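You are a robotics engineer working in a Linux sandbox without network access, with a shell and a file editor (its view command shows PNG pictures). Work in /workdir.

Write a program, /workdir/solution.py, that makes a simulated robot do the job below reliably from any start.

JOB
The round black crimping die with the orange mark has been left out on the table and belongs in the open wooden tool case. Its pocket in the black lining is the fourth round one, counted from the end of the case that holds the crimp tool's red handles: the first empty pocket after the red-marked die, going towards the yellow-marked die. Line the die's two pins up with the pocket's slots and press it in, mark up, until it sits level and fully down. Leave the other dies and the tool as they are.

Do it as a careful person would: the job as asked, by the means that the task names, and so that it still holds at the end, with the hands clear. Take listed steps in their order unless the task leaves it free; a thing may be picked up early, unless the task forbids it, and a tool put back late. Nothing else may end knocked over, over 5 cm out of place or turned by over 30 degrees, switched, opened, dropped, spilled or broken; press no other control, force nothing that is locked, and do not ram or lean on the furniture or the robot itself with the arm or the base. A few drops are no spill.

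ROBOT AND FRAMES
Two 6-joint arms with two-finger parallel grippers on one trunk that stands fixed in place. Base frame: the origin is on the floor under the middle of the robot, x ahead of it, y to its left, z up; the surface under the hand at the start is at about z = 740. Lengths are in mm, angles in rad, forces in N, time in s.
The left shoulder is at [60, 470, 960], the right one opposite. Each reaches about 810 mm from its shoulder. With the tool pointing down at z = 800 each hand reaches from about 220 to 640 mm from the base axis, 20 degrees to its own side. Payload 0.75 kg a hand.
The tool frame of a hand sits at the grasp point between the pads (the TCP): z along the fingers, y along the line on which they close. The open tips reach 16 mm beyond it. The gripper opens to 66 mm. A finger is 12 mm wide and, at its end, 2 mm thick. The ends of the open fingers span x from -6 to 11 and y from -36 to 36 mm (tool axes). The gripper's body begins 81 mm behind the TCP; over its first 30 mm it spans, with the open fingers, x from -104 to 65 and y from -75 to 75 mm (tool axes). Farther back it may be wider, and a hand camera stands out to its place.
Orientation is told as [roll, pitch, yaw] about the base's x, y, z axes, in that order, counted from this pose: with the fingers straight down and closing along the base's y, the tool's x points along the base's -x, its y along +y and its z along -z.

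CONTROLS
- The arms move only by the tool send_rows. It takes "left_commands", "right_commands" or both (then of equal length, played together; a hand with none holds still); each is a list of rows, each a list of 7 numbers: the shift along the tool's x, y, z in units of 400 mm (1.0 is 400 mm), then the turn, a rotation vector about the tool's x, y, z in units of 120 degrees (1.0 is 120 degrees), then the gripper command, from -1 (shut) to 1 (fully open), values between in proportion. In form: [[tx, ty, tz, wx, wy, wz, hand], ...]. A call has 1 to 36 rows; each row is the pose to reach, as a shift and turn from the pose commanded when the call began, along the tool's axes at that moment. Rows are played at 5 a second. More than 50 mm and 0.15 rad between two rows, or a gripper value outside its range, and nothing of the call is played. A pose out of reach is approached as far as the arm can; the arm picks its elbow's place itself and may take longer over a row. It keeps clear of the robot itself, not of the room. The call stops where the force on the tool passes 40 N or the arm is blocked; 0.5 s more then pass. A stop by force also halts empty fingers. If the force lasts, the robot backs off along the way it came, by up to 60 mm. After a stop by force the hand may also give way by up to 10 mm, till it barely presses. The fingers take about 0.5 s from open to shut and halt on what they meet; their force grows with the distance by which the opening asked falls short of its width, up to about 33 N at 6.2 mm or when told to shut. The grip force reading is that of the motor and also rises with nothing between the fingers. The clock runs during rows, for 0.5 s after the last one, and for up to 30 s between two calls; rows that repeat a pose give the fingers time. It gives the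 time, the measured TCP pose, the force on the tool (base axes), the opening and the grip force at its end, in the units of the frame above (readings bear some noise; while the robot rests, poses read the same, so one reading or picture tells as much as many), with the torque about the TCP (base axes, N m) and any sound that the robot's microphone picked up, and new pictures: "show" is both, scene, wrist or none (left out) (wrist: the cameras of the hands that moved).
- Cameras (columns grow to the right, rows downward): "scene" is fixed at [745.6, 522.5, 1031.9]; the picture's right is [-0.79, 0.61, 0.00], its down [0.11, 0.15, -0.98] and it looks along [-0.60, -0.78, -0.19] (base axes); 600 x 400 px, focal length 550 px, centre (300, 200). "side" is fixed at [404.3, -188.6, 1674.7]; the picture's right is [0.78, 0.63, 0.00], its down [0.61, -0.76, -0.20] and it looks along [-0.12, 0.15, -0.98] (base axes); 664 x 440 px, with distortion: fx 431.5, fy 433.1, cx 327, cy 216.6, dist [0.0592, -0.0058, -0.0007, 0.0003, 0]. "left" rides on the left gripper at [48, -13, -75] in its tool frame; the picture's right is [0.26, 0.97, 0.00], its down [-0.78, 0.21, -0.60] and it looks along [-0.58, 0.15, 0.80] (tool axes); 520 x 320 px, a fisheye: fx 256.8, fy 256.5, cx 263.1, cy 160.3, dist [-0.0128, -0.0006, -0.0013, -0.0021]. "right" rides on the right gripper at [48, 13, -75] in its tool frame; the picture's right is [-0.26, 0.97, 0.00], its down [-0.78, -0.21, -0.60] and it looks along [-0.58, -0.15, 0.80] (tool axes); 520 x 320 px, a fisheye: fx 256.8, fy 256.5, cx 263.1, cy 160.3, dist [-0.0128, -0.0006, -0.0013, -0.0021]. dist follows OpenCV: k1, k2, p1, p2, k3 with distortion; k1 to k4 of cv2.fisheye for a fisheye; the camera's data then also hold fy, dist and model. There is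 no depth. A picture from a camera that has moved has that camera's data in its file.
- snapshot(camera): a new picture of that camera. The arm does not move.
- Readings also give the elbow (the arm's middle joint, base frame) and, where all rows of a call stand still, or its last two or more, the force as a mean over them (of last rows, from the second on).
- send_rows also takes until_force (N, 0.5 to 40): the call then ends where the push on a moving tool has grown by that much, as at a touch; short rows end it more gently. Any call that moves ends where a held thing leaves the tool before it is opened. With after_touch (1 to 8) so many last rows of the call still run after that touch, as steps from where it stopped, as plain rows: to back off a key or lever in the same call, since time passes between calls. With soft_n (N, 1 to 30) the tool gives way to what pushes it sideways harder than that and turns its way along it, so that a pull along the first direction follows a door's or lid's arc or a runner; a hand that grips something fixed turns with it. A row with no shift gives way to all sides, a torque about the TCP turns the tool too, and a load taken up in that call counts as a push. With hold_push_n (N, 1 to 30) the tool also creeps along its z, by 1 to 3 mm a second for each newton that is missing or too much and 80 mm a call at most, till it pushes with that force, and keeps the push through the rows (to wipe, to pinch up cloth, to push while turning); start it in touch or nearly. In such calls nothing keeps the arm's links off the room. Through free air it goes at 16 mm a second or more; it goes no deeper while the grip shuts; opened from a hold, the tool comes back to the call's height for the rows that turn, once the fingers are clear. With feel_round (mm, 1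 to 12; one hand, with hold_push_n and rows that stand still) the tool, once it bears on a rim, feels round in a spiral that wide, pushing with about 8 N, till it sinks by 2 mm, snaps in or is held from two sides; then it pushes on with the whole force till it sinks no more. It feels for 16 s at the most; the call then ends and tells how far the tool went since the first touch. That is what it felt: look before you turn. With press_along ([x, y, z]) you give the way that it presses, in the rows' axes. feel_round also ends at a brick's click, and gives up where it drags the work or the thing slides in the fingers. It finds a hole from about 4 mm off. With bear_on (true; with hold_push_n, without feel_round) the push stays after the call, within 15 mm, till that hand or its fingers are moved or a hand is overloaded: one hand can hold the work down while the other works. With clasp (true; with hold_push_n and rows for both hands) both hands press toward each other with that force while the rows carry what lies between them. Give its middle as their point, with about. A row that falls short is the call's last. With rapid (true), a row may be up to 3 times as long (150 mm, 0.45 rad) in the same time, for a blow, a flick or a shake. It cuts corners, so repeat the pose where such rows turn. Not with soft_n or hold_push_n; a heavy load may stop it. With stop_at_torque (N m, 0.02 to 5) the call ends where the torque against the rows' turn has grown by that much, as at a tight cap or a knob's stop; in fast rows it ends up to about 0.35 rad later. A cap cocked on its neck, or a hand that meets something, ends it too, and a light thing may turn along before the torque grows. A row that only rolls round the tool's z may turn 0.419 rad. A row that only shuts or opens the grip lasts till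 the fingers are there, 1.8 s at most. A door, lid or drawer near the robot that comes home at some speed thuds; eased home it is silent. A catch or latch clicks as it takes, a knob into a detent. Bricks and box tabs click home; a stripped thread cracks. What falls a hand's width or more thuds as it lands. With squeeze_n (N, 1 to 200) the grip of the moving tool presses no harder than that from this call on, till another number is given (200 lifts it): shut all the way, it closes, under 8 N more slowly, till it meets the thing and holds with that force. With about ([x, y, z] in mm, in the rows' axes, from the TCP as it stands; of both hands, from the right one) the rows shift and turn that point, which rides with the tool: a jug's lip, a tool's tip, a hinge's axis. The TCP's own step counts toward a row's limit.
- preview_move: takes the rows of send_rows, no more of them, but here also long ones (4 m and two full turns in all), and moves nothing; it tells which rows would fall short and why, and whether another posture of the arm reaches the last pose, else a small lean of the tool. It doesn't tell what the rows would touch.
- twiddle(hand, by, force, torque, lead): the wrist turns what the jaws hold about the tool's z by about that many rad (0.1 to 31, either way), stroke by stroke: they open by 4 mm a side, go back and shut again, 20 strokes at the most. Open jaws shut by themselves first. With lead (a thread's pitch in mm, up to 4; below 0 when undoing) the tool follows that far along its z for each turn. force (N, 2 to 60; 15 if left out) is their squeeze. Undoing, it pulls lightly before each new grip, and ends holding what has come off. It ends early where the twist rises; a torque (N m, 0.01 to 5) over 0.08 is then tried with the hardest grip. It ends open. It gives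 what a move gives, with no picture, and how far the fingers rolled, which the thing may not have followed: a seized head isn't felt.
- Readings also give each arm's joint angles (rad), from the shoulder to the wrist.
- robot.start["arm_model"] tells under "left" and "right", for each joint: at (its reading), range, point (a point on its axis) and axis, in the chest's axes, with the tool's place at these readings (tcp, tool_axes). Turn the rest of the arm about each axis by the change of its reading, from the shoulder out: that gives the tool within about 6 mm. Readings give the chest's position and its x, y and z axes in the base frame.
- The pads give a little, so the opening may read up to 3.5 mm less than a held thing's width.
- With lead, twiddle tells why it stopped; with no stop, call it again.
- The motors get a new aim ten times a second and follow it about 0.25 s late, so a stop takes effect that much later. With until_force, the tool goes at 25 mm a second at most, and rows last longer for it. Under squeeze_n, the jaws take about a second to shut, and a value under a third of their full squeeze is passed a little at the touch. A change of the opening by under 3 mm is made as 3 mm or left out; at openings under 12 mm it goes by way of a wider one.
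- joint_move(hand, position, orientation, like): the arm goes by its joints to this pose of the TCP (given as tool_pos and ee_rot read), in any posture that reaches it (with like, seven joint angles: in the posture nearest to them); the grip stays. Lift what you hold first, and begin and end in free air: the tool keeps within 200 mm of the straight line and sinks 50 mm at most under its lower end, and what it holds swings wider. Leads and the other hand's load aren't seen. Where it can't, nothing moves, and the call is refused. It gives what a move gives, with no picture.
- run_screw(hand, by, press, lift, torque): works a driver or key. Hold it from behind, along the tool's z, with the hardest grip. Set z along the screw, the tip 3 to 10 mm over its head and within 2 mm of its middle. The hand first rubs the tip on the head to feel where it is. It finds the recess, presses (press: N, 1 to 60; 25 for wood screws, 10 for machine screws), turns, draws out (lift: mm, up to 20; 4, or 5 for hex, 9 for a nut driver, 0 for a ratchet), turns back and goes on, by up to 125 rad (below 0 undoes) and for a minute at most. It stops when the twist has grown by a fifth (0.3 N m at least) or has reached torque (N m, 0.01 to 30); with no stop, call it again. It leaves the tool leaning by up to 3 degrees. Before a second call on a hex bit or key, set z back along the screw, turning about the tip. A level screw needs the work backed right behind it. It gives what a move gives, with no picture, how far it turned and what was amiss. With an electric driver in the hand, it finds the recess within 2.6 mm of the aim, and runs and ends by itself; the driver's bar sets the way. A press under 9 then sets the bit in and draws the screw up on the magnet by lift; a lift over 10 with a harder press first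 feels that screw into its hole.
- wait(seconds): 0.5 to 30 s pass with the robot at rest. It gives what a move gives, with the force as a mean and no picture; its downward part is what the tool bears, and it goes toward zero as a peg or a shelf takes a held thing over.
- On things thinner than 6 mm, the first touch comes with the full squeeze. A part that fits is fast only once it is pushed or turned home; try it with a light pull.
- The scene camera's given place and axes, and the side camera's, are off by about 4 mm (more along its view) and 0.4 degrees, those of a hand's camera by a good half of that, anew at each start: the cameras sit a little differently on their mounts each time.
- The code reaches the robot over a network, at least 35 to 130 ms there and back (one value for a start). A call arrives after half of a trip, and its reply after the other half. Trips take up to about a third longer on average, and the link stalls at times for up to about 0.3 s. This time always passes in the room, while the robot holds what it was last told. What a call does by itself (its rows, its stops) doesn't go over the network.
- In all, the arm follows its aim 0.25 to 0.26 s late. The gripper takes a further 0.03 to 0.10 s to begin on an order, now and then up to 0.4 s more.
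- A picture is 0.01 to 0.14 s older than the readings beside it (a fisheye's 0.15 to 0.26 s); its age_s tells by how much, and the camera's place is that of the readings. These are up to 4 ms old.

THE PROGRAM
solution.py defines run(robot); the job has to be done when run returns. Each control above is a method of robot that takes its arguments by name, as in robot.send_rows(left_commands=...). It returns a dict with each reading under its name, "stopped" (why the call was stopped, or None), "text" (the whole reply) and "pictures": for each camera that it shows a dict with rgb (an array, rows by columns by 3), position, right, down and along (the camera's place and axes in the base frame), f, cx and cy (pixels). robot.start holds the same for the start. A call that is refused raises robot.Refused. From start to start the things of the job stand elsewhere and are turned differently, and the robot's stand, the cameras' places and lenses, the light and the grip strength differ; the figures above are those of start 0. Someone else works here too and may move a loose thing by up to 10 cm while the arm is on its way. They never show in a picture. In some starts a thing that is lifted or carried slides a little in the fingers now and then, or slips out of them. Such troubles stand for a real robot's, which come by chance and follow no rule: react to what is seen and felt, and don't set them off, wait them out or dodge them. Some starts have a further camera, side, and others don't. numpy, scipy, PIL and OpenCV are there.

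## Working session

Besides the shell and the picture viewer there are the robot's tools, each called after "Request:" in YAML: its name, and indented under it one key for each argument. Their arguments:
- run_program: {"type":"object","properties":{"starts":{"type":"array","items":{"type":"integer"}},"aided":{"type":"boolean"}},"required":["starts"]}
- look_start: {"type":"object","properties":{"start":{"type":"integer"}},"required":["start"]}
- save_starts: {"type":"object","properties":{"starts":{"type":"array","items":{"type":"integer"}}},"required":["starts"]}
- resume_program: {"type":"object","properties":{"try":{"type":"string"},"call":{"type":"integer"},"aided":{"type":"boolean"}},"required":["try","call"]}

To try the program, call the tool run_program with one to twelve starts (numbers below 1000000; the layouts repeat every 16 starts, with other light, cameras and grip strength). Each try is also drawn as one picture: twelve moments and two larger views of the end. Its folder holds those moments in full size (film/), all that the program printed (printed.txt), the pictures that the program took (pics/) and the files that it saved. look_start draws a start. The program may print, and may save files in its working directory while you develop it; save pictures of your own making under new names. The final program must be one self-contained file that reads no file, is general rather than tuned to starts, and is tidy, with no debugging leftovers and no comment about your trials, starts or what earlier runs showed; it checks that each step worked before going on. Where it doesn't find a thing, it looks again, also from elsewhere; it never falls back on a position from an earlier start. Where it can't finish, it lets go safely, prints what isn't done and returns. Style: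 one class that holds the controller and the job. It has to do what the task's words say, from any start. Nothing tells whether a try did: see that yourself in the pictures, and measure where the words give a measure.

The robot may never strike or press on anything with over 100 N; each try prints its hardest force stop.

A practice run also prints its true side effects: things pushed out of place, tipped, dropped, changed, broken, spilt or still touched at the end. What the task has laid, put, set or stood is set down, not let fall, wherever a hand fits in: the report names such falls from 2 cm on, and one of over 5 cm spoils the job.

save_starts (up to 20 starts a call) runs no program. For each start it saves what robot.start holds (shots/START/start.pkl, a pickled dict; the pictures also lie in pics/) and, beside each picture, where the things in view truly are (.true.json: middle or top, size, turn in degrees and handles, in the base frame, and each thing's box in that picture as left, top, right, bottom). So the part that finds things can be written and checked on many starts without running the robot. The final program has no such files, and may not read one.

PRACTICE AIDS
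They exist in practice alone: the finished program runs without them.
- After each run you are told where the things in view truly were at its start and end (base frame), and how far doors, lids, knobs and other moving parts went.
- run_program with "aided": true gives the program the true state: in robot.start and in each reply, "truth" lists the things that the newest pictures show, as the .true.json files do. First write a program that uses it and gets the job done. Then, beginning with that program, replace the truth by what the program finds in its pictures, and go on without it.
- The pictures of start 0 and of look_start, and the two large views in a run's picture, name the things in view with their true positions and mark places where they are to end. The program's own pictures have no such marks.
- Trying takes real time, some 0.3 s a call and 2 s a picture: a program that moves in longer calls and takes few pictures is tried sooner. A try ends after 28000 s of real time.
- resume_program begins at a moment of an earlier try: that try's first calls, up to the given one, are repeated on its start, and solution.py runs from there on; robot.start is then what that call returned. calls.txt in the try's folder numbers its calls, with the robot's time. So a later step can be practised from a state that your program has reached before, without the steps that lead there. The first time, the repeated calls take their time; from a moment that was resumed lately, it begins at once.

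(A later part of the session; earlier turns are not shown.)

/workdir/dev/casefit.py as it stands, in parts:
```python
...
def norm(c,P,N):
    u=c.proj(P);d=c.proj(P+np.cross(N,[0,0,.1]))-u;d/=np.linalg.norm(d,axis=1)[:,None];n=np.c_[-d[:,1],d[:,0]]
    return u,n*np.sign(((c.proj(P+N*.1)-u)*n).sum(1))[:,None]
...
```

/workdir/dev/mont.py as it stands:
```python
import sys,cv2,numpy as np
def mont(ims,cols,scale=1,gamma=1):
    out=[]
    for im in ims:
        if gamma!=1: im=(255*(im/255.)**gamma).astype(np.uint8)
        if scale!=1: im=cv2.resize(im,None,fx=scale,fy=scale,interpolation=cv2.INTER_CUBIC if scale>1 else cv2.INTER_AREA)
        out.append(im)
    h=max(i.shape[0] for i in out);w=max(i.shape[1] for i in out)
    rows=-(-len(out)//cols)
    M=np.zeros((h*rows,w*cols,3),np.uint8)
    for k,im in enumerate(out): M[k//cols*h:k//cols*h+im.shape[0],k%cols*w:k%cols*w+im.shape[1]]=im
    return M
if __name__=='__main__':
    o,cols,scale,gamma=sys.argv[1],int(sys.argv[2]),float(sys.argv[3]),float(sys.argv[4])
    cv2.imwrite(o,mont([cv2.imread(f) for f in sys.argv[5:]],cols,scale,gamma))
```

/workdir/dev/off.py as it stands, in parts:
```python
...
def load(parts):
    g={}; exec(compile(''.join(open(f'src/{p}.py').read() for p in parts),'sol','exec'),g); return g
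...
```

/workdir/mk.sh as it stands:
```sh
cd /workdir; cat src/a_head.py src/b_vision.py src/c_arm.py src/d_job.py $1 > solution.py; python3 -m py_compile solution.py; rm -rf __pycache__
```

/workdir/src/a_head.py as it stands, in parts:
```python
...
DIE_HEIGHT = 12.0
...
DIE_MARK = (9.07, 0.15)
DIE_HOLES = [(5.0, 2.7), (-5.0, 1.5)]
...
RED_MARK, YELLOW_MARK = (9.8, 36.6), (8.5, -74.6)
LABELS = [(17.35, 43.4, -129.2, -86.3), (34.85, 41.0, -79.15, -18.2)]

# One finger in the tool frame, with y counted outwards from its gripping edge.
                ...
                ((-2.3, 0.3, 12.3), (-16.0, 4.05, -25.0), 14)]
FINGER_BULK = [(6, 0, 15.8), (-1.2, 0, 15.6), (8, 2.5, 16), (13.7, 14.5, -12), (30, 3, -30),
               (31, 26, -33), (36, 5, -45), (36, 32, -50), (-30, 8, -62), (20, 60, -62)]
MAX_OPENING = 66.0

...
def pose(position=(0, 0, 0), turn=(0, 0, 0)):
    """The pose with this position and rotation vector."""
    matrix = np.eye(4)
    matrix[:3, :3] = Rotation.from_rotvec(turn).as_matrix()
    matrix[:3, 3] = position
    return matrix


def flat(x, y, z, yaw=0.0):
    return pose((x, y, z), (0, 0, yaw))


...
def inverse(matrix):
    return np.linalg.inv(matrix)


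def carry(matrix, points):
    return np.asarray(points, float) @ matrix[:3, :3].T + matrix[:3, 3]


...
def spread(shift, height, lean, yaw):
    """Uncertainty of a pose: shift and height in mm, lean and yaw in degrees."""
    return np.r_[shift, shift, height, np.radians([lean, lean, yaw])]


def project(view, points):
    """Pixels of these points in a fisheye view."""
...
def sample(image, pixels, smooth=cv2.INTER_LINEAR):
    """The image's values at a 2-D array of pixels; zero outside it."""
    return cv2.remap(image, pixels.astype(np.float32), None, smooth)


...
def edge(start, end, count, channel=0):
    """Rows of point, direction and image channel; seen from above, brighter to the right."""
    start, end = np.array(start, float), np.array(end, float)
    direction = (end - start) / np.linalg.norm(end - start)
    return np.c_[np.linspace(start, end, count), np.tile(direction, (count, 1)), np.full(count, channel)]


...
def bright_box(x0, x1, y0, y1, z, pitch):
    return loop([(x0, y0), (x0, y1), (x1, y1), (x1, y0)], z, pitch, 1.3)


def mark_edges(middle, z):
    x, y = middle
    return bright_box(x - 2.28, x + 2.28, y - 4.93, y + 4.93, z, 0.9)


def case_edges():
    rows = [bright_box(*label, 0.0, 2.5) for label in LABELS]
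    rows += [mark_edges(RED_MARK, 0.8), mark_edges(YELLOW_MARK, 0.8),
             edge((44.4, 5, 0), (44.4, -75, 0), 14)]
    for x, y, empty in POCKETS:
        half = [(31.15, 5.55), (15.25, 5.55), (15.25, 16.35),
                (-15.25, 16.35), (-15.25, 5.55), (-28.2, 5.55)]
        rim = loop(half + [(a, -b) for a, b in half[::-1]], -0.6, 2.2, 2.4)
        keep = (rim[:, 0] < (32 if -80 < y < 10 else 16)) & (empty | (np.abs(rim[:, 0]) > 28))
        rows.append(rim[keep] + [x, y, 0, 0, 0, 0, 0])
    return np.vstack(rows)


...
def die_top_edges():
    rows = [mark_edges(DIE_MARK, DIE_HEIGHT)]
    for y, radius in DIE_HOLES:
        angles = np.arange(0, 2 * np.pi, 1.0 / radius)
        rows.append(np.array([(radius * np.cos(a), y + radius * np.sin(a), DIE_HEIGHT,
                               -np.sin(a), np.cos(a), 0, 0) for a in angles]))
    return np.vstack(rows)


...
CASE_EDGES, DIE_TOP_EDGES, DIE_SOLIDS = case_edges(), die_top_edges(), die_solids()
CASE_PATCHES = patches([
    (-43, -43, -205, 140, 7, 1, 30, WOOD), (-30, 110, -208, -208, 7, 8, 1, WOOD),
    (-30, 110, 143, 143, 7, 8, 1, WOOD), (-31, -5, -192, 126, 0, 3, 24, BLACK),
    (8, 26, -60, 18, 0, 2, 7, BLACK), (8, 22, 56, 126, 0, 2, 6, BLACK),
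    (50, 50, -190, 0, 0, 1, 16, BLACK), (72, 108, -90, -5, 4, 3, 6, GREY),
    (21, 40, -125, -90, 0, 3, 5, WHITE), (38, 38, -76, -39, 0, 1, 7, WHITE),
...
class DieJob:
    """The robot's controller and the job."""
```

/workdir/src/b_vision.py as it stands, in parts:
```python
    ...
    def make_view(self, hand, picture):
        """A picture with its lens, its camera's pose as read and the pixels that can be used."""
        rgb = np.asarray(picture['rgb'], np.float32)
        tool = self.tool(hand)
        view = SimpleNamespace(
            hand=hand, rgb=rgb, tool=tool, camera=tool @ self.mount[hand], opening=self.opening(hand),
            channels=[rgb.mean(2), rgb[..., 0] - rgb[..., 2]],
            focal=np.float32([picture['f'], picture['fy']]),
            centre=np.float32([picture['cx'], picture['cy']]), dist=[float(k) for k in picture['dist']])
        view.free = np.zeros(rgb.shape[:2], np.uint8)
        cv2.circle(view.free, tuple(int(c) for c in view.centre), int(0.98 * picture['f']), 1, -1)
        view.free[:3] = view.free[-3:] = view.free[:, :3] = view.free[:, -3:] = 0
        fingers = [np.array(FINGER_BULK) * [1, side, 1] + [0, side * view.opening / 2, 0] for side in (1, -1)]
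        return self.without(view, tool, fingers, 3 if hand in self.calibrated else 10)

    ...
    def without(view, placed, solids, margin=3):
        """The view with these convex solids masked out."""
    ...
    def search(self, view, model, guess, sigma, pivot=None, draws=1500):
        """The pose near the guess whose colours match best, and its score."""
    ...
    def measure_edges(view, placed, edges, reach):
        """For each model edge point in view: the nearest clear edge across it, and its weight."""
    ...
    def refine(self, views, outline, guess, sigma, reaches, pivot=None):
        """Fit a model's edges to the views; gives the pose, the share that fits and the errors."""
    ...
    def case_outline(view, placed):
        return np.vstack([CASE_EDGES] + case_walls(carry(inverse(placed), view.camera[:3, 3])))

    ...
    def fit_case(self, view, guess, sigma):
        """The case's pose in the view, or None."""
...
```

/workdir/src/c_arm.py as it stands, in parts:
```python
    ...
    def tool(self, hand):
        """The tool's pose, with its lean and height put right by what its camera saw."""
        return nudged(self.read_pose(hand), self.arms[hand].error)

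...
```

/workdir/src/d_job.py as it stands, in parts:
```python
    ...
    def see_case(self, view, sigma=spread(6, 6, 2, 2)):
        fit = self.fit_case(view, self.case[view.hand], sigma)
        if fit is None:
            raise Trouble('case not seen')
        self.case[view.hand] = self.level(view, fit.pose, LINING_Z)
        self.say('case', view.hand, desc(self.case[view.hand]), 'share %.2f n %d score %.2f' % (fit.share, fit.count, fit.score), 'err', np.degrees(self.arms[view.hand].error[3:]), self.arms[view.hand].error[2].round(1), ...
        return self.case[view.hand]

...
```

```bash
cd /workdir && ls runs/005_start1/pics/*.png; python3 dev/mont.py ov.png 2 1.3 0.7 $(ls runs/005_start1/pics/*_right.png | tail -4)
```

```text
runs/005_start1/pics/000_left.png
runs/005_start1/pics/000_right.png
runs/005_start1/pics/000_scene.png
runs/005_start1/pics/000_side.png
runs/005_start1/pics/002_left.png
runs/005_start1/pics/006_left.png
runs/005_start1/pics/012_right.png
runs/005_start1/pics/013_right.png
runs/005_start1/pics/017_right.png
runs/005_start1/pics/019_right.png
runs/005_start1/pics/021_right.png
runs/005_start1/pics/024_right.png
runs/005_start1/pics/027_right.png
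runs/005_start1/pics/033_right.png
```

View /workdir/ov.png

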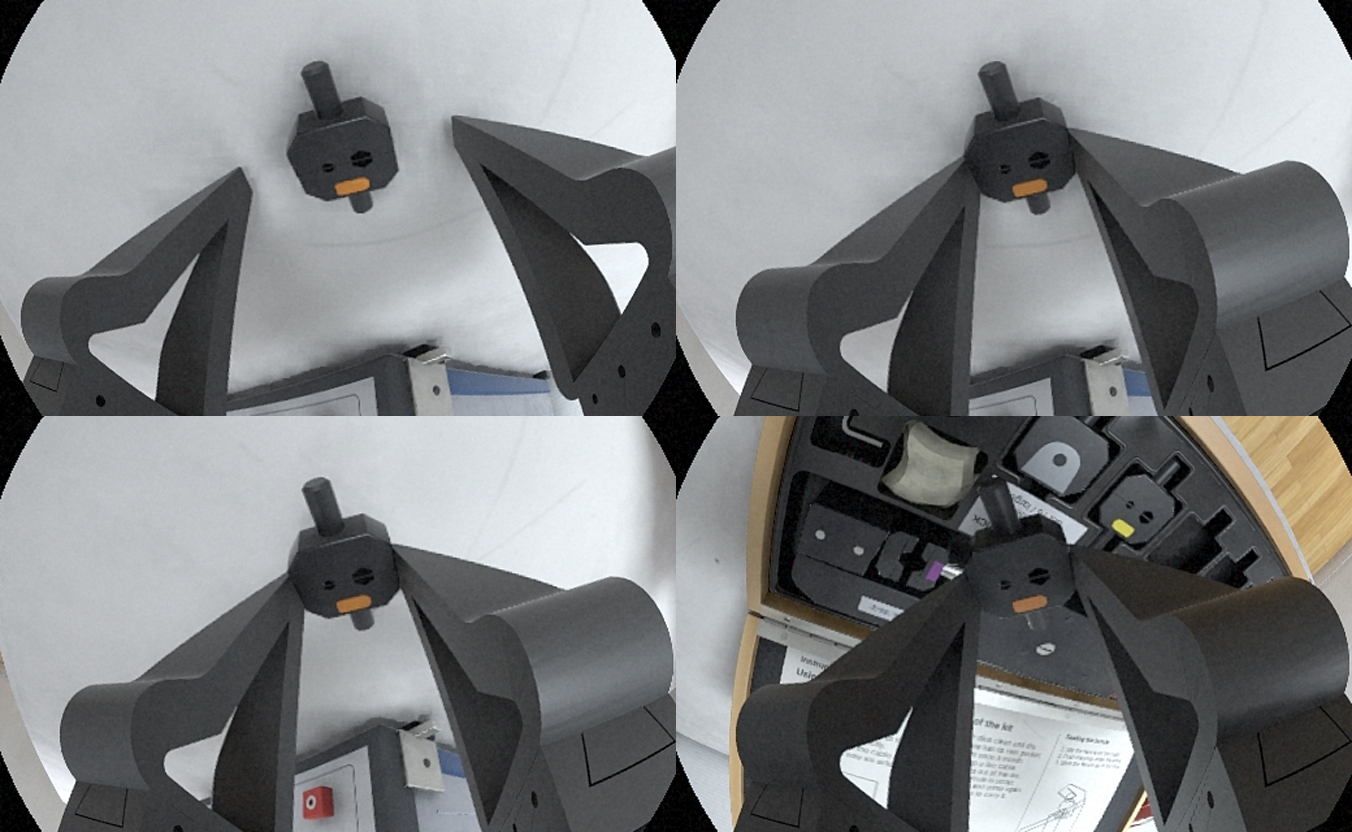

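```bash
cd /workdir && cat > dev/rp.py <<'E'
import sys,pickle,time,json,glob,os; sys.path.insert(0,'dev')
import numpy as np,cv2
from mont import mont
np.set_printoptions(suppress=True,linewidth=200,precision=2)
G={}; exec(compile(''.join(open(f'src/{p}.py').read() for p in ['a_head','b_vision','c_arm','d_job']),'sol','exec'),G)
globals().update({k:v for k,v in G.items() if not k.startswith('__')})
def desc(T): return '%s rpy %s'%(T[:3,3],Rotation.from_matrix(T[:3,:3]).as_euler('xyz',degrees=True))
G['desc']=desc
DieJob.say=lambda self,*a: print(*a)
def loadlog(run): return pickle.load(open(glob.glob(f'runs/{run}*/log.pkl')[0],'rb'))
def at(log,n):
    """job with the state at call n (a snapshot); gives job, view"""
    j=DieJob(SimpleNamespace(start=log[0][1]))
    for k in range(n+1):
        if 'left_tool_pos' in log[k][1]: j.reading=log[k][1]
    st=log[n][2]
    if st:
        j.case=st['case']; j.mount=st['mount']
        for h in j.arms:
            j.arms[h].error=st['error'][h]; j.arms[h].aim=st['aim'][h]; j.arms[h].sag=st['sag'][h]
        for k,v in st.get('more',{}).items(): setattr(j,k,v)
    j.calibrated={'left','right'}
    pics=log[n][1].get('pictures') or {}
    v=[j.make_view(h,pics[h]) for h in ('left','right') if h in pics]
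    return j,(v[0] if v else None)
def true(log,n,name='orange marked die'):
    for k in range(n,-1,-1):
        for t in log[k][1].get('truth') or []:
            if t['name']==name: return t
def draw(view,items,scale=2,mask=True,gamma=.6):
    im=(255*(view.rgb/255)**gamma).astype(np.uint8)[...,::-1].copy()
    if mask: im[view.free==0,0]=160
    im=cv2.resize(im,None,fx=scale,fy=scale,interpolation=cv2.INTER_CUBIC)
    for T,E,col in items:
        for u in (project(view,carry(T,np.asarray(E,float)[:,:3]))+.5)*scale-.5:
            if abs(u).max()<5000: cv2.circle(im,tuple(int(round(x)) for x in u),1,col,-1)
    return im
E
cat > /tmp/t.py <<'E'
exec(open('dev/rp.py').read())
log=loadlog('005')
j,v=at(log,28)
held=inverse(pose([1,0.1,21.4])@pose(turn=Rotation.from_euler('xyz',[179.9,13.1,179.6],degrees=True).as_rotvec()))
v=j.without(v,v.tool@held,DIE_SOLIDS)
print(desc(v.tool@held))
g=j.case['right']
ims=[draw(v,[(g,j.case_outline(v,g),(0,255,0))])]
pivot = np.r_[v.tool[:2, 3], g[2, 3]]
for i in range(3):
    r,s=j.search(v,CASE_PATCHES,g,spread(15,10,3,4),pivot)
    fit=j.refine([v], j.case_outline, r, spread(5, 8, 4, 3), (6, 4, 3, 2, 1.5), pivot)
    print(s,desc(r),desc(fit.pose),fit.share,fit.count)
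ims.append(draw(v,[(r,CASE_PATCHES[0],(0,255,255)),(fit.pose,j.case_outline(v,fit.pose),(0,255,0))]))
cv2.imwrite('ov.png',mont(ims,1))
E
python3 /tmp/t.py
```

```text
[412.9   72.3  792.67] rpy [ 0.2   0.36 43.8 ]
0.5895435 [392.94 188.4  766.25] rpy [-0.   -2.89 -4.86] [393.81 187.57 767.  ] rpy [-0.12 -1.   -4.46] 0.975609756097561 40
0.5919027 [400.23 188.34 761.62] rpy [-0.01 -2.77 -7.86] [395.27 188.11 764.44] rpy [-1.05 -0.29 -4.92] 1.0 40
0.5885516 [397.51 188.19 763.18] rpy [ 0.82 -3.18 -6.97] [393.81 187.57 766.98] rpy [-0.13 -0.99 -4.46] 0.975609756097561 40
```

View /workdir/ov.png

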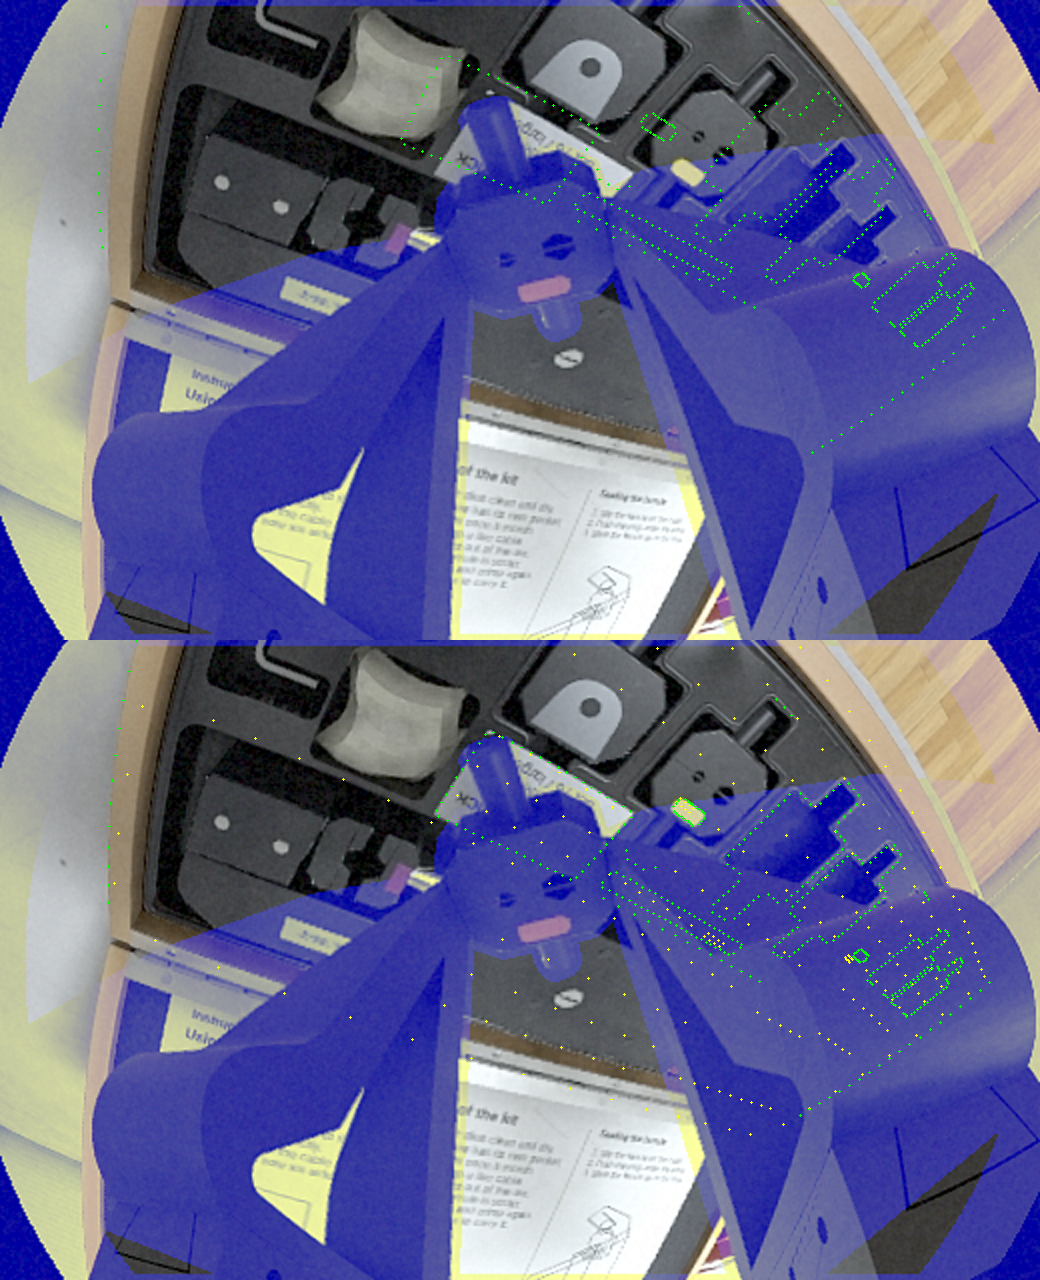

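```bash
cd /workdir && cat > /tmp/t.py <<'E'
exec(open('dev/rp.py').read())
log=loadlog('005')
parts=[[(6, 0, 15.8), (-1.2, 0, 15.6), (8, 2.5, 16), (13.7, 14.5, -12), (18,24,-34), (-30, 8, -62)],
       [(22, 3, -30),(24, 24, -31), (33, 4, -38),(33,27,-40), (36, 5, -45), (36, 32, -50),(-10,8,-50),  (20, 60, -62)]]
ims=[]
for n in (18,20,5,2):
    j,v=at(log,n)
    im=draw(v,[],1.5,False)
    for part in parts:
        for side in (1,-1):
            P=np.array(part)*[1,side,1]+[0,side*v.opening/2,0]
            u=(project(v,carry(v.tool,P))+.5)*1.5-.5
            cv2.polylines(im,[cv2.convexHull(u.astype(np.int32))],True,(0,255,0),1)
            for k,q in enumerate(u): cv2.putText(im,str(k),tuple(int(c) for c in q),0,.4,(0,0,255))
    ims.append(im)
cv2.imwrite('ov.png',mont(ims,2))
# rectified
ims=[]
for run,n in (('005',0),('005',5)):
    log=loadlog(run); j,v=at(log,n)
    if n==0: j.calibrated=set(); j.case['left']=flat(385,175,762)
    j.see_case(v,spread(5,5,2,2))
    xs,ys=np.arange(-60,150,1/3),np.arange(-230,160,1/3)
    P=np.stack(np.broadcast_arrays(xs[:,None],ys[None],0*xs[:,None]),-1)
    im=sample(v.rgb,project(v,carry(j.case['left'],P)),cv2.INTER_CUBIC).clip(0,255)
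    im=(255*(im/255)**.55).astype(np.uint8)[...,::-1].copy()
    for x in range(-60,150,20): cv2.putText(im,str(x),(0,(x+60)*3+4),0,.35,(0,255,255))
    for y in range(-220,160,20): cv2.putText(im,str(y),((y+230)*3-8,10),0,.35,(0,255,255))
    ims.append(im)
cv2.imwrite('ov2.png',mont(ims,1))
E
python3 /tmp/t.py
```

```text
case left [384.91 174.93 762.  ] rpy [ 0.    0.   -1.31] share 0.97 n 427 score 0.86 err [ 2.57 -1.73  0.  ] -0.6 tip [ -4.69  -5.19 198.93]
case left [388.09 174.43 762.  ] rpy [ 0.    0.   -0.37] share 0.96 n 326 score 0.83 err [ 2.29 -1.35 -0.  ] -2.1 tip [-13.48 -19.33  66.91]
```

View /workdir/ov.png

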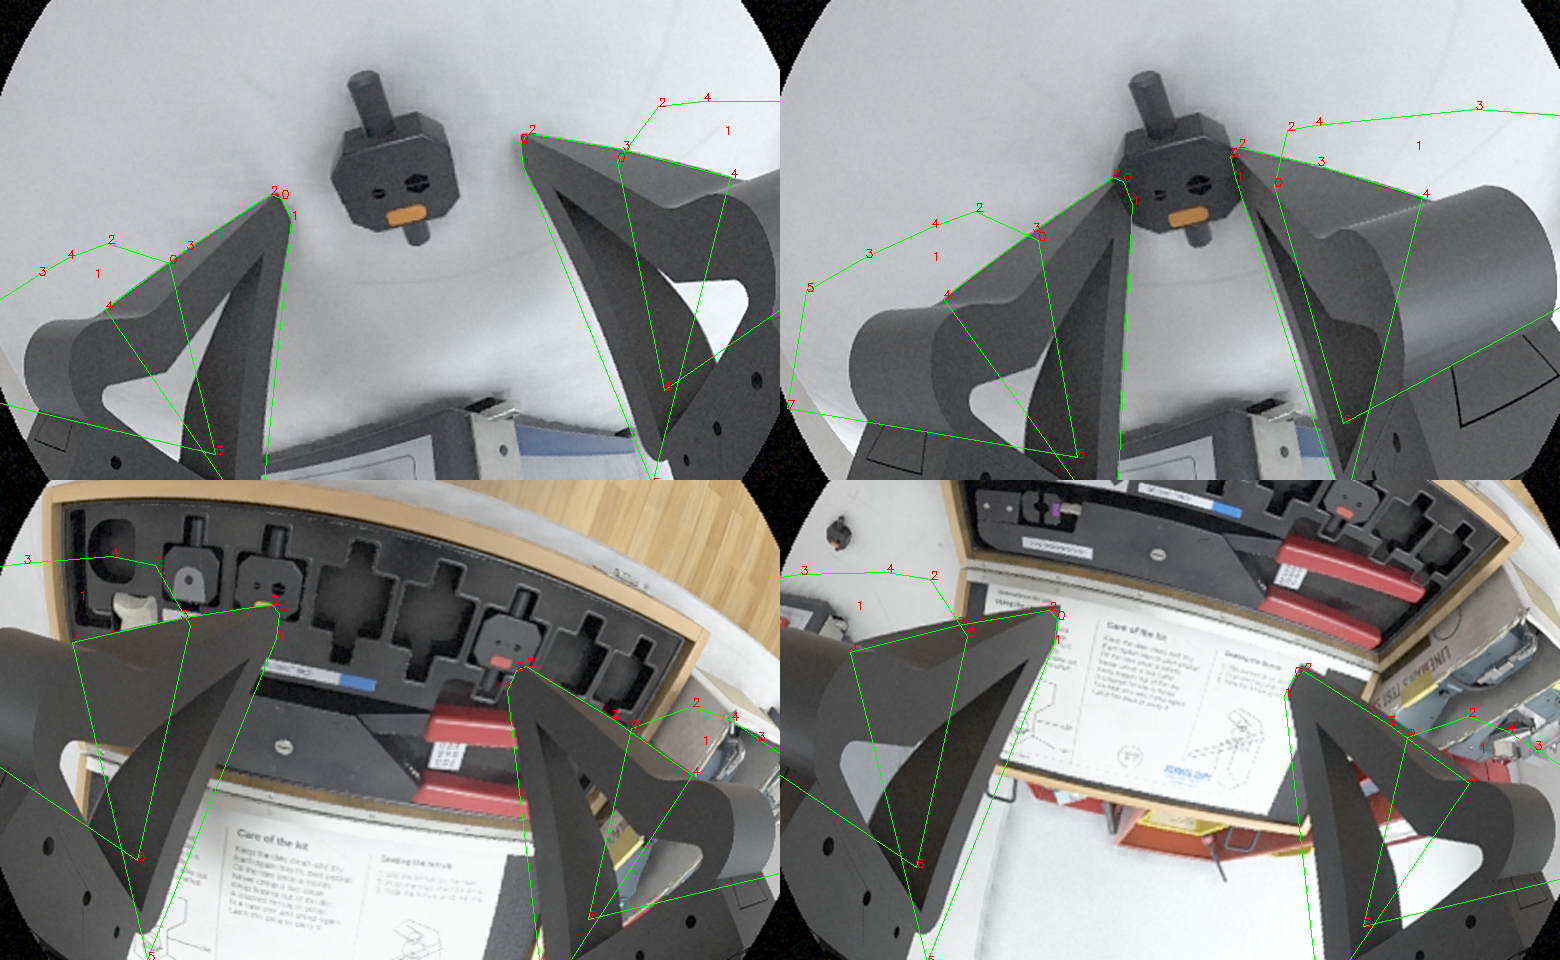

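View /workdir/ov2.png

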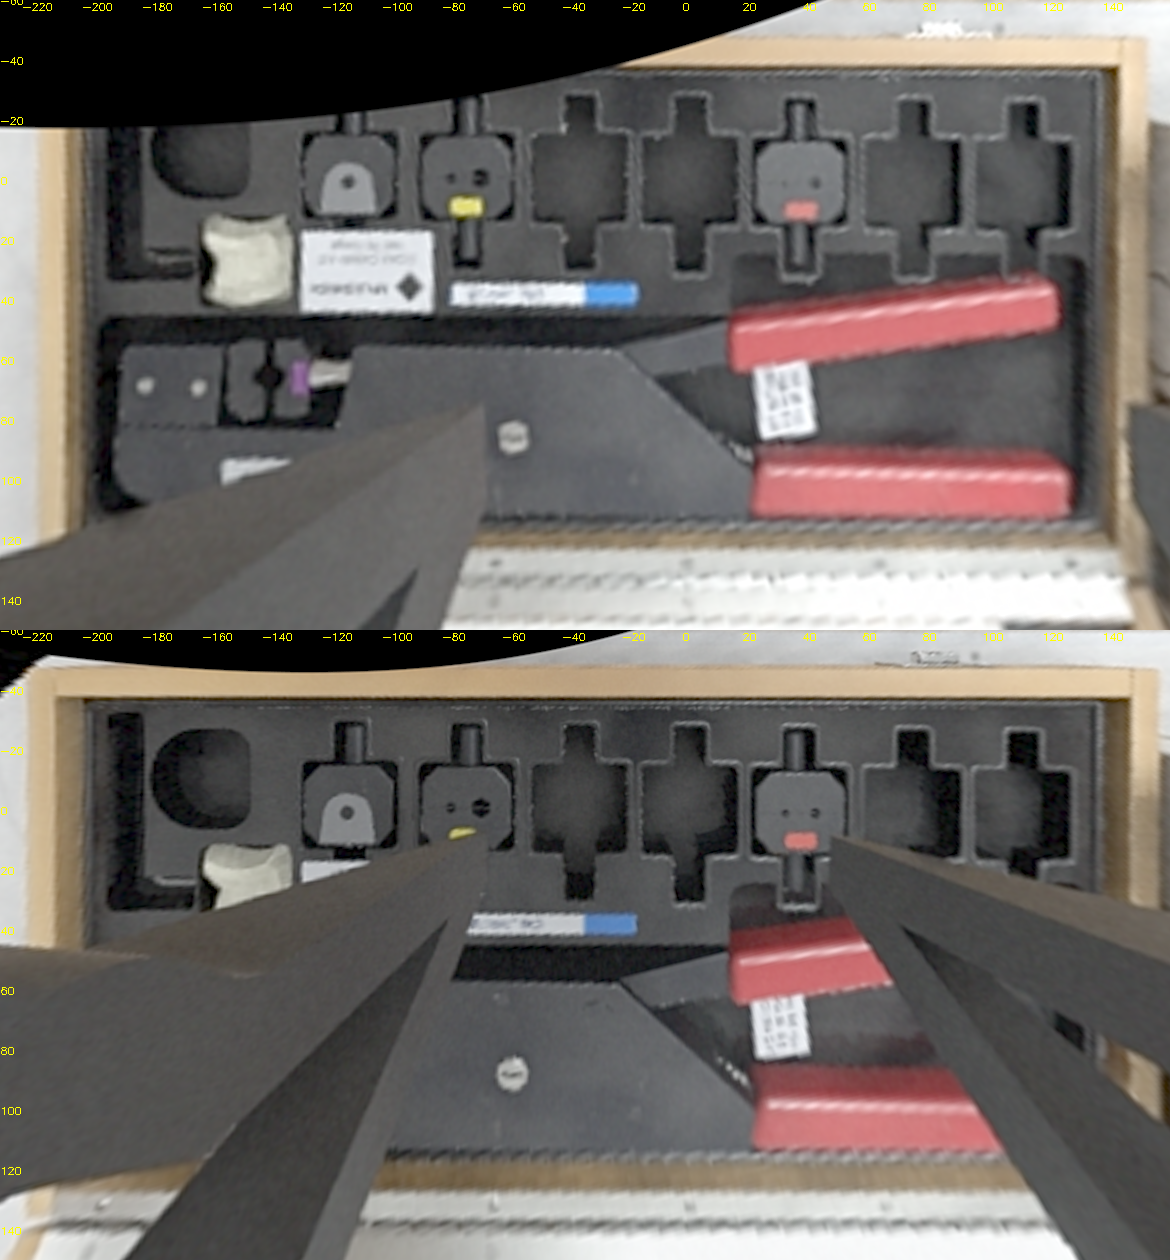

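```bash
cd /workdir && python3 - <<'E'
s=open('src/a_head.py').read()
a=s.index("FINGER_BULK = "); b=s.index("MAX_OPENING =")
s=s[:a]+'''FINGER_SOLIDS = [[(6, 0, 15.8), (-1.2, 0, 15.6), (8, 2.5, 16), (13.7, 14.5, -12), (18, 24, -34), (-30, 8, -62)],
                 [(18, 4, -34), (18, 24, -34), (26, 4, -43), (26, 28, -43), (26, 4, -52), (26, 32, -52),
                  (-10, 8, -50), (10, 60, -62)]]
'''+s[b:]
open('src/a_head.py','w').write(s)
s=open('src/b_vision.py').read()
s=s.replace("""        fingers = [np.array(FINGER_BULK) * [1, side, 1] + [0, side * view.opening / 2, 0] for side in (1, -1)]
""","""        fingers = [np.array(corners) * [1, side, 1] + [0, side * view.opening / 2, 0]
                   for corners in FINGER_SOLIDS for side in (1, -1)]
""")
open('src/b_vision.py','w').write(s)
E
cat > dev/views.py <<'E'
exec(open('dev/rp.py').read())
V=[]
for i in range(16):
    st=pickle.load(open(f'shots/{i}/start.pkl','rb'))
    T={}
    for f in glob.glob(f'shots/{i}/pics/*.true.json'):
        for t in json.load(open(f))['things']: T[t['name']]=t
    c=T['red marked die']['centre']
    for h in ('left','right'):
        j=DieJob(SimpleNamespace(start=st))
        v=j.make_view(h,st['pictures'][h])
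        fit=j.fit_case(v,flat(c[0]-1,c[1]-36,762),spread(12,10,3,3))
        if fit is None or fit.count<200 or fit.share<.8: continue
        v.camera=inverse(fit.pose)@v.camera; V.append(v); print(i,h,fit.count,fit.share,v.camera[:3,3])
log=loadlog('005')
for n,g in ((2,flat(388,174,762)),(5,flat(388,174,762)),(28,flat(394,187.5,765,-.078))):
    j,v=at(log,n)
    if n==28:
        held=inverse(pose([1,0.1,21.4])@pose(turn=Rotation.from_euler('xyz',[179.9,13.1,179.6],degrees=True).as_rotvec()))
        v=j.without(v,v.tool@held,DIE_SOLIDS)
        cv2.imwrite('ov.png',draw(v,[]))
    fit=j.fit_case(v,g,spread(6,6,3,3)); print(n,fit.count,fit.share)
    v.camera=inverse(fit.pose)@v.camera; V.append(v)
pickle.dump(V,open('dev/views.pkl','wb'))
E
python3 dev/views.py; ls runs/002_start0 runs/003_start1; head -30 dev/ba3.py
```

```text
0 left 421 0.9524886877828054 [-154.72  -18.12  376.86]
1 left 434 0.970917225950783 [-51.34 -23.82 288.02]
1 right 260 0.9558823529411765 [ -70.73 -385.87  347.08]
2 left 405 0.9288990825688074 [-136.85  -38.58  345.96]
2 right 358 0.9597855227882037 [-114.86 -317.89  349.81]
3 left 367 0.9507772020725389 [-205.3   -80.51  371.59]
3 right 299 0.9676375404530745 [-114.57 -308.71  339.44]
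4 left 437 0.9438444924406048 [-161.74  -61.94  380.16]
4 right 279 0.9489795918367347 [ -70.42 -316.81  324.31]
5 left 350 0.9043927648578811 [-104.38   -7.48  310.56]
5 right 256 0.9045936395759717 [ -88.44 -305.22  275.22]
6 left 373 0.9325 [-198.44   -5.36  373.22]
7 left 405 0.9246575342465754 [-199.67  -27.81  366.93]
8 left 386 0.9346246973365617 [-149.83  -25.87  328.47]
8 right 341 0.9715099715099715 [-122.42 -310.41  315.93]
9 left 451 0.9616204690831557 [-90.08 -26.62 271.01]
10 left 309 0.9035087719298246 [-168.21    4.16  320.15]
11 left 279 0.9117647058823529 [-209.5    22.93  307.93]
11 right 305 0.993485342019544 [-167.59 -248.51  340.4 ]
12 left 329 0.9508670520231214 [-150.64   13.9   304.69]
12 right 372 0.9441624365482234 [ -97.36 -295.73  359.48]
13 left 467 0.9530612244897959 [-99.13 -28.25 362.37]
13 right 338 0.9712643678160919 [ -63.24 -316.57  344.94]
14 left 371 0.9321608040201005 [-184.18  -39.2   323.84]
15 left 386 0.9484029484029484 [-187.78  -58.83  326.03]
15 right 282 1.0 [-169.76 -308.73  337.01]
2 264 0.9814126394052045
5 368 0.9709762532981531
28 117 0.9915254237288136
runs/002_start0:
calls.txt
film
film.png
log.pkl
pics
printed.txt
solution.py

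runs/003_start1:
calls.txt
film
film.png
log.pkl
pics
printed.txt
solution.py
import sys; sys.path.insert(0,'dev')
from cam import *
C,M,X,n=pickle.load(open('dev/ba2.pkl','rb'))
R=Rot.from_euler('z',0.95,degrees=True).as_matrix(); o=np.array([384.6,172.8,762])
for cc in C: cc.p=R@(cc.p-o);cc.R=R@cc.R
pickle.dump((C,M),open('dev/ba3.pkl','wb'))
def mosaic(C,M,B,res,z=0,pw=3):
    S=[]
    for cc,m in zip(C,M):
        o=cc.ortho(*B,z,res).astype(np.float32); mm=cv2.erode(cc.ortho(*B,z,res,m),np.ones((15,15)))>200
        xs=np.arange(B[0],B[1],1/res);ys=np.arange(B[2],B[3],1/res)
        d2=(xs[:,None]-cc.p[0])**2+(ys[None]-cc.p[1])**2+(cc.p[2])**2
        S.append((o,mm*(1e4/d2)**pw))
    W=sum(s[1] for s in S);O=sum(s[0]*s[1][...,None] for s in S)/(W[...,None]+1e-12)
    O=(255*(O.clip(0,255)/255)**0.55).astype(np.uint8)
    for x in range(int(np.ceil(B[0]/10))*10,B[1],10): O[(x-B[0])*res,::6]=(0,255,0); cv2.putText(O,str(x),(0,(x-B[0])*res),0,.45,(0,255,255))
    for y in range(int(np.ceil(B[2]/10))*10,B[3],10): O[::6,(y-B[2])*res]=(0,255,0); cv2.putText(O,str(y),((y-B[2])*res,12),0,.45,(0,255,255))
    return O
if __name__=='__main__':
    cv2.imwrite('pics/m.png',mosaic(C,M,(-60,50,-140,60),9)[...,::-1])
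```

View /workdir/ov.png

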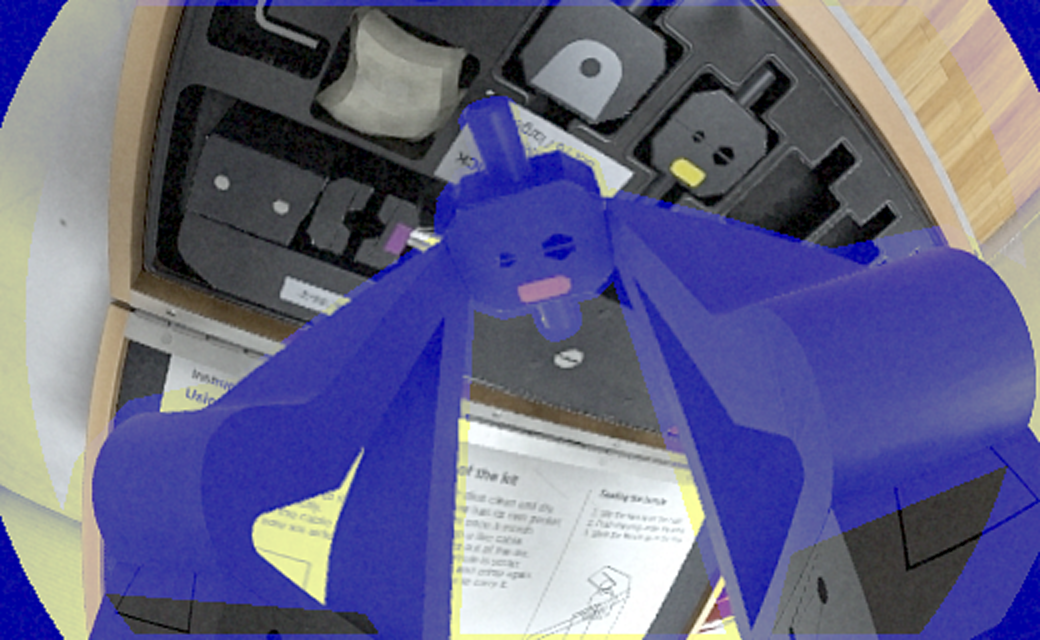

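```bash
cd /workdir && sed -i 's/                  (-10, 8, -50), (10, 60, -62)\]\]/                  (-40, 12, -62), (10, 60, -62), (-30, 60, -72)]]/' src/a_head.py && cat > /tmp/t.py <<'E'
exec(open('dev/rp.py').read())
from scipy.optimize import least_squares
V=pickle.load(open('dev/views.pkl','rb'))
j=DieJob.__new__(DieJob)
def circ(x,y,z,r,n=14,a0=0,a1=2*np.pi):
    return np.array([(x+r*np.cos(a),y+r*np.sin(a),z,np.sin(a),-np.cos(a),0,0) for a in np.linspace(a0,a1,n,endpoint=False)])
def fit(name,f,p):
    p=np.array(p,float)
    for reach in (3,2,2,1.5,1.5):
        E=f(*p); M=[]
        for v in V:
            pts,found,ac,w=j.measure_edges(v,np.eye(4),E,reach)
            idx=[int(np.argmin(np.linalg.norm(E[:,:3]-q,axis=1))) for q in pts]
            d=np.linalg.norm(v.camera[:3,3]-E[:,:3].mean(0))
            M.append((v,idx,found,ac,w*(3 if d<200 else 1)))
        def res(q):
            E=f(*q)
            return np.concatenate([(((project(v,E[idx,:3])-found)*ac).sum(1)-.25)*np.sqrt(w) for v,idx,found,ac,w in M if len(idx)])
        r=least_squares(res,p,loss='soft_l1',f_scale=.4); p=r.x
    print(name,p,'rms',np.median(abs(r.fun)).round(2),len(r.fun),'sd',np.sqrt(np.diag(np.linalg.pinv(r.jac.T@r.jac)))*.4)
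    return f(*p)
R=[]
R.append(fit('screw',circ,[85,-59.5,5,4.5]))
R.append(fit('s1',lambda x,y,z,r:circ(x,y,z,r,8),[66,-180,5,2.4]))
R.append(fit('s2',lambda x,y,z,r:circ(x,y,z,r,8),[67,-163,5,2.4]))
R.append(fit('arch',lambda x,y,z,r:circ(x,y,z,r,12,np.pi/2,1.6*np.pi),[1.5,-113,1,8.5]))
R.append(fit('archfoot',lambda x:edge((x,-106,1),(x,-120,1),6),[10.5]))
R.append(fit('hinge',lambda x,z,x2:edge((x,-190,z),(x2,120,z),40),[121,8,121]))
R.append(fit('tool',lambda x,z,x2:edge((x,-110,z),(x2,-25,z),20),[55.5,5,55.5]))
R.append(fit('toolpocket',lambda x,x2:edge((x,-135,0),(x2,-185,0),12),[44.4,44.4]))
R.append(fit('toollabel',lambda a,b,c,d,z:bright_box(a,b,c,d,z,3),[91,100,-154,-105,5]))
R.append(fit('handle',lambda a,b,z:edge((a,30,z),(b,120,z),20,1),[88,89,4]))
E=np.vstack(R)
cv2.imwrite('ov.png',mont([draw(v,[(np.eye(4),E,(0,255,0))],2,False) for v in V[-3:]],1))
E
python3 /tmp/t.py
```

```text
screw [ 83.26 -58.31   5.01   4.51] rms 0.12 264 sd [0.09 0.06 0.1  0.04]
s1 [  66.76 -178.91    4.91    1.81] rms 0.15 38 sd [0.38 0.14 0.46 0.05]
s2 [  67.11 -161.5     5.14    1.77] rms 0.19 40 sd [0.26 0.07 0.31 0.05]
arch [   2.31 -113.76    1.12    7.97] rms 0.14 196 sd [0.08 0.04 0.09 0.05]
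archfoot [10.47] rms 0.13 97 sd [0.04]
hinge [118.08   8.48 117.99] rms 0.16 571 sd [0.25 0.21 0.18]
tool [53.97  3.53 55.2 ] rms 0.16 411 sd [0.15 0.24 0.16]
toolpocket [44.63 44.7 ] rms 0.11 107 sd [0.08 0.08]
toollabel [  90.79  100.12 -153.19 -102.59    5.05] rms 0.13 158 sd [0.31 0.32 0.   0.18 0.31]
handle [93.35 95.51 -8.83] rms 0.11 440 sd [0.25 0.26 0.34]
```

View /workdir/ov.png

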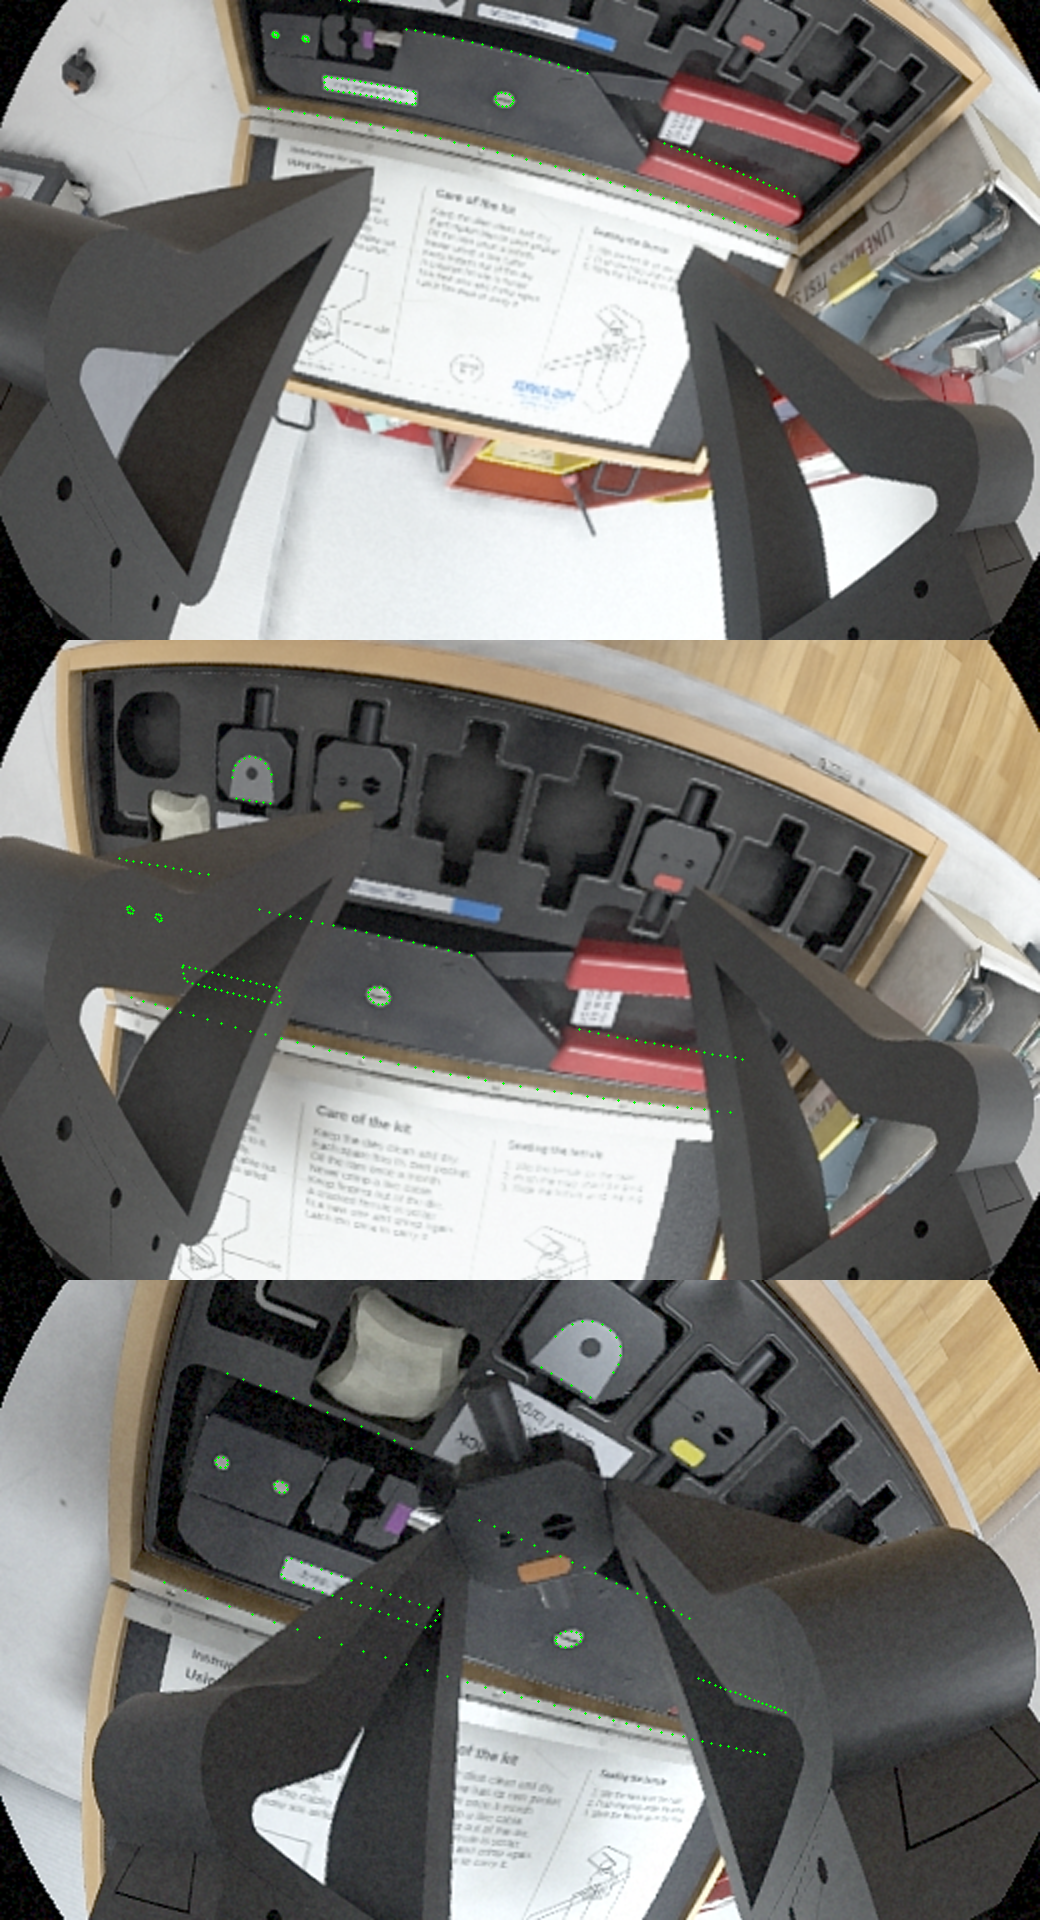

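```bash
cd /workdir && python3 - <<'E'
s=open('src/a_head.py').read()
s=s.replace("""LABELS = [(17.35, 43.4, -129.2, -86.3), (34.85, 41.0, -79.15, -18.2)]
""","""LABELS = [(17.35, 43.4, -129.2, -86.3, 0.0), (34.85, 41.0, -79.15, -18.2, 0.0),
          (90.8, 100.1, -153.2, -102.6, 5.0)]
SCREWS = [(83.26, -58.3, 5.0, 4.5), (66.8, -178.9, 5.0, 1.8), (67.1, -161.5, 5.0, 1.8)]
""")
s=s.replace("""def mark_edges(""","""def arc(x, y, z, radius, angles):
    \"\"\"Edge points on a circle that is brighter inside.\"\"\"
    return np.array([(x + radius * np.cos(a), y + radius * np.sin(a), z, np.sin(a), -np.cos(a), 0, 0)
                     for a in angles])


def mark_edges(""")
s=s.replace("""    rows = [bright_box(*label, 0.0, 2.5) for label in LABELS]
    rows += [mark_edges(RED_MARK, 0.8), mark_edges(YELLOW_MARK, 0.8),
             edge((44.4, 5, 0), (44.4, -75, 0), 14)]
""","""    rows = [bright_box(*label, 2.5) for label in LABELS]
    rows += [arc(*screw, np.arange(0, 2 * np.pi, 1.8 / screw[3])) for screw in SCREWS]
    rows += [mark_edges(RED_MARK, 0.8), mark_edges(YELLOW_MARK, 0.8),
             edge((44.4, 5, 0), (44.4, -75, 0), 14), edge((44.65, -135, 0), (44.65, -185, 0), 10),
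             arc(2.3, -113.75, 1.1, 8.0, np.linspace(1.6, 4.7, 12)),
             edge((10.5, -107, 1), (10.5, -120, 1), 6), edge((118, -190, 8.4), (118, 120, 8.4), 40)]
""")
s=s.replace("""    rows = [mark_edges(DIE_MARK, DIE_HEIGHT)]
    for y, radius in DIE_HOLES:
        angles = np.arange(0, 2 * np.pi, 1.0 / radius)
        rows.append(np.array([(radius * np.cos(a), y + radius * np.sin(a), DIE_HEIGHT,
                               -np.sin(a), np.cos(a), 0, 0) for a in angles]))
    return np.vstack(rows)
""","""    holes = [arc(0, y, DIE_HEIGHT, radius, np.arange(0, 2 * np.pi, 1 / radius)) * [1, 1, 1, -1, -1, 1, 1]
             for y, radius in DIE_HOLES]
    return np.vstack(holes + [mark_edges(DIE_MARK, DIE_HEIGHT)])
""")
open('src/a_head.py','w').write(s)
E
bash mk.sh dev/wrap.py
```

```text
(no output)
```

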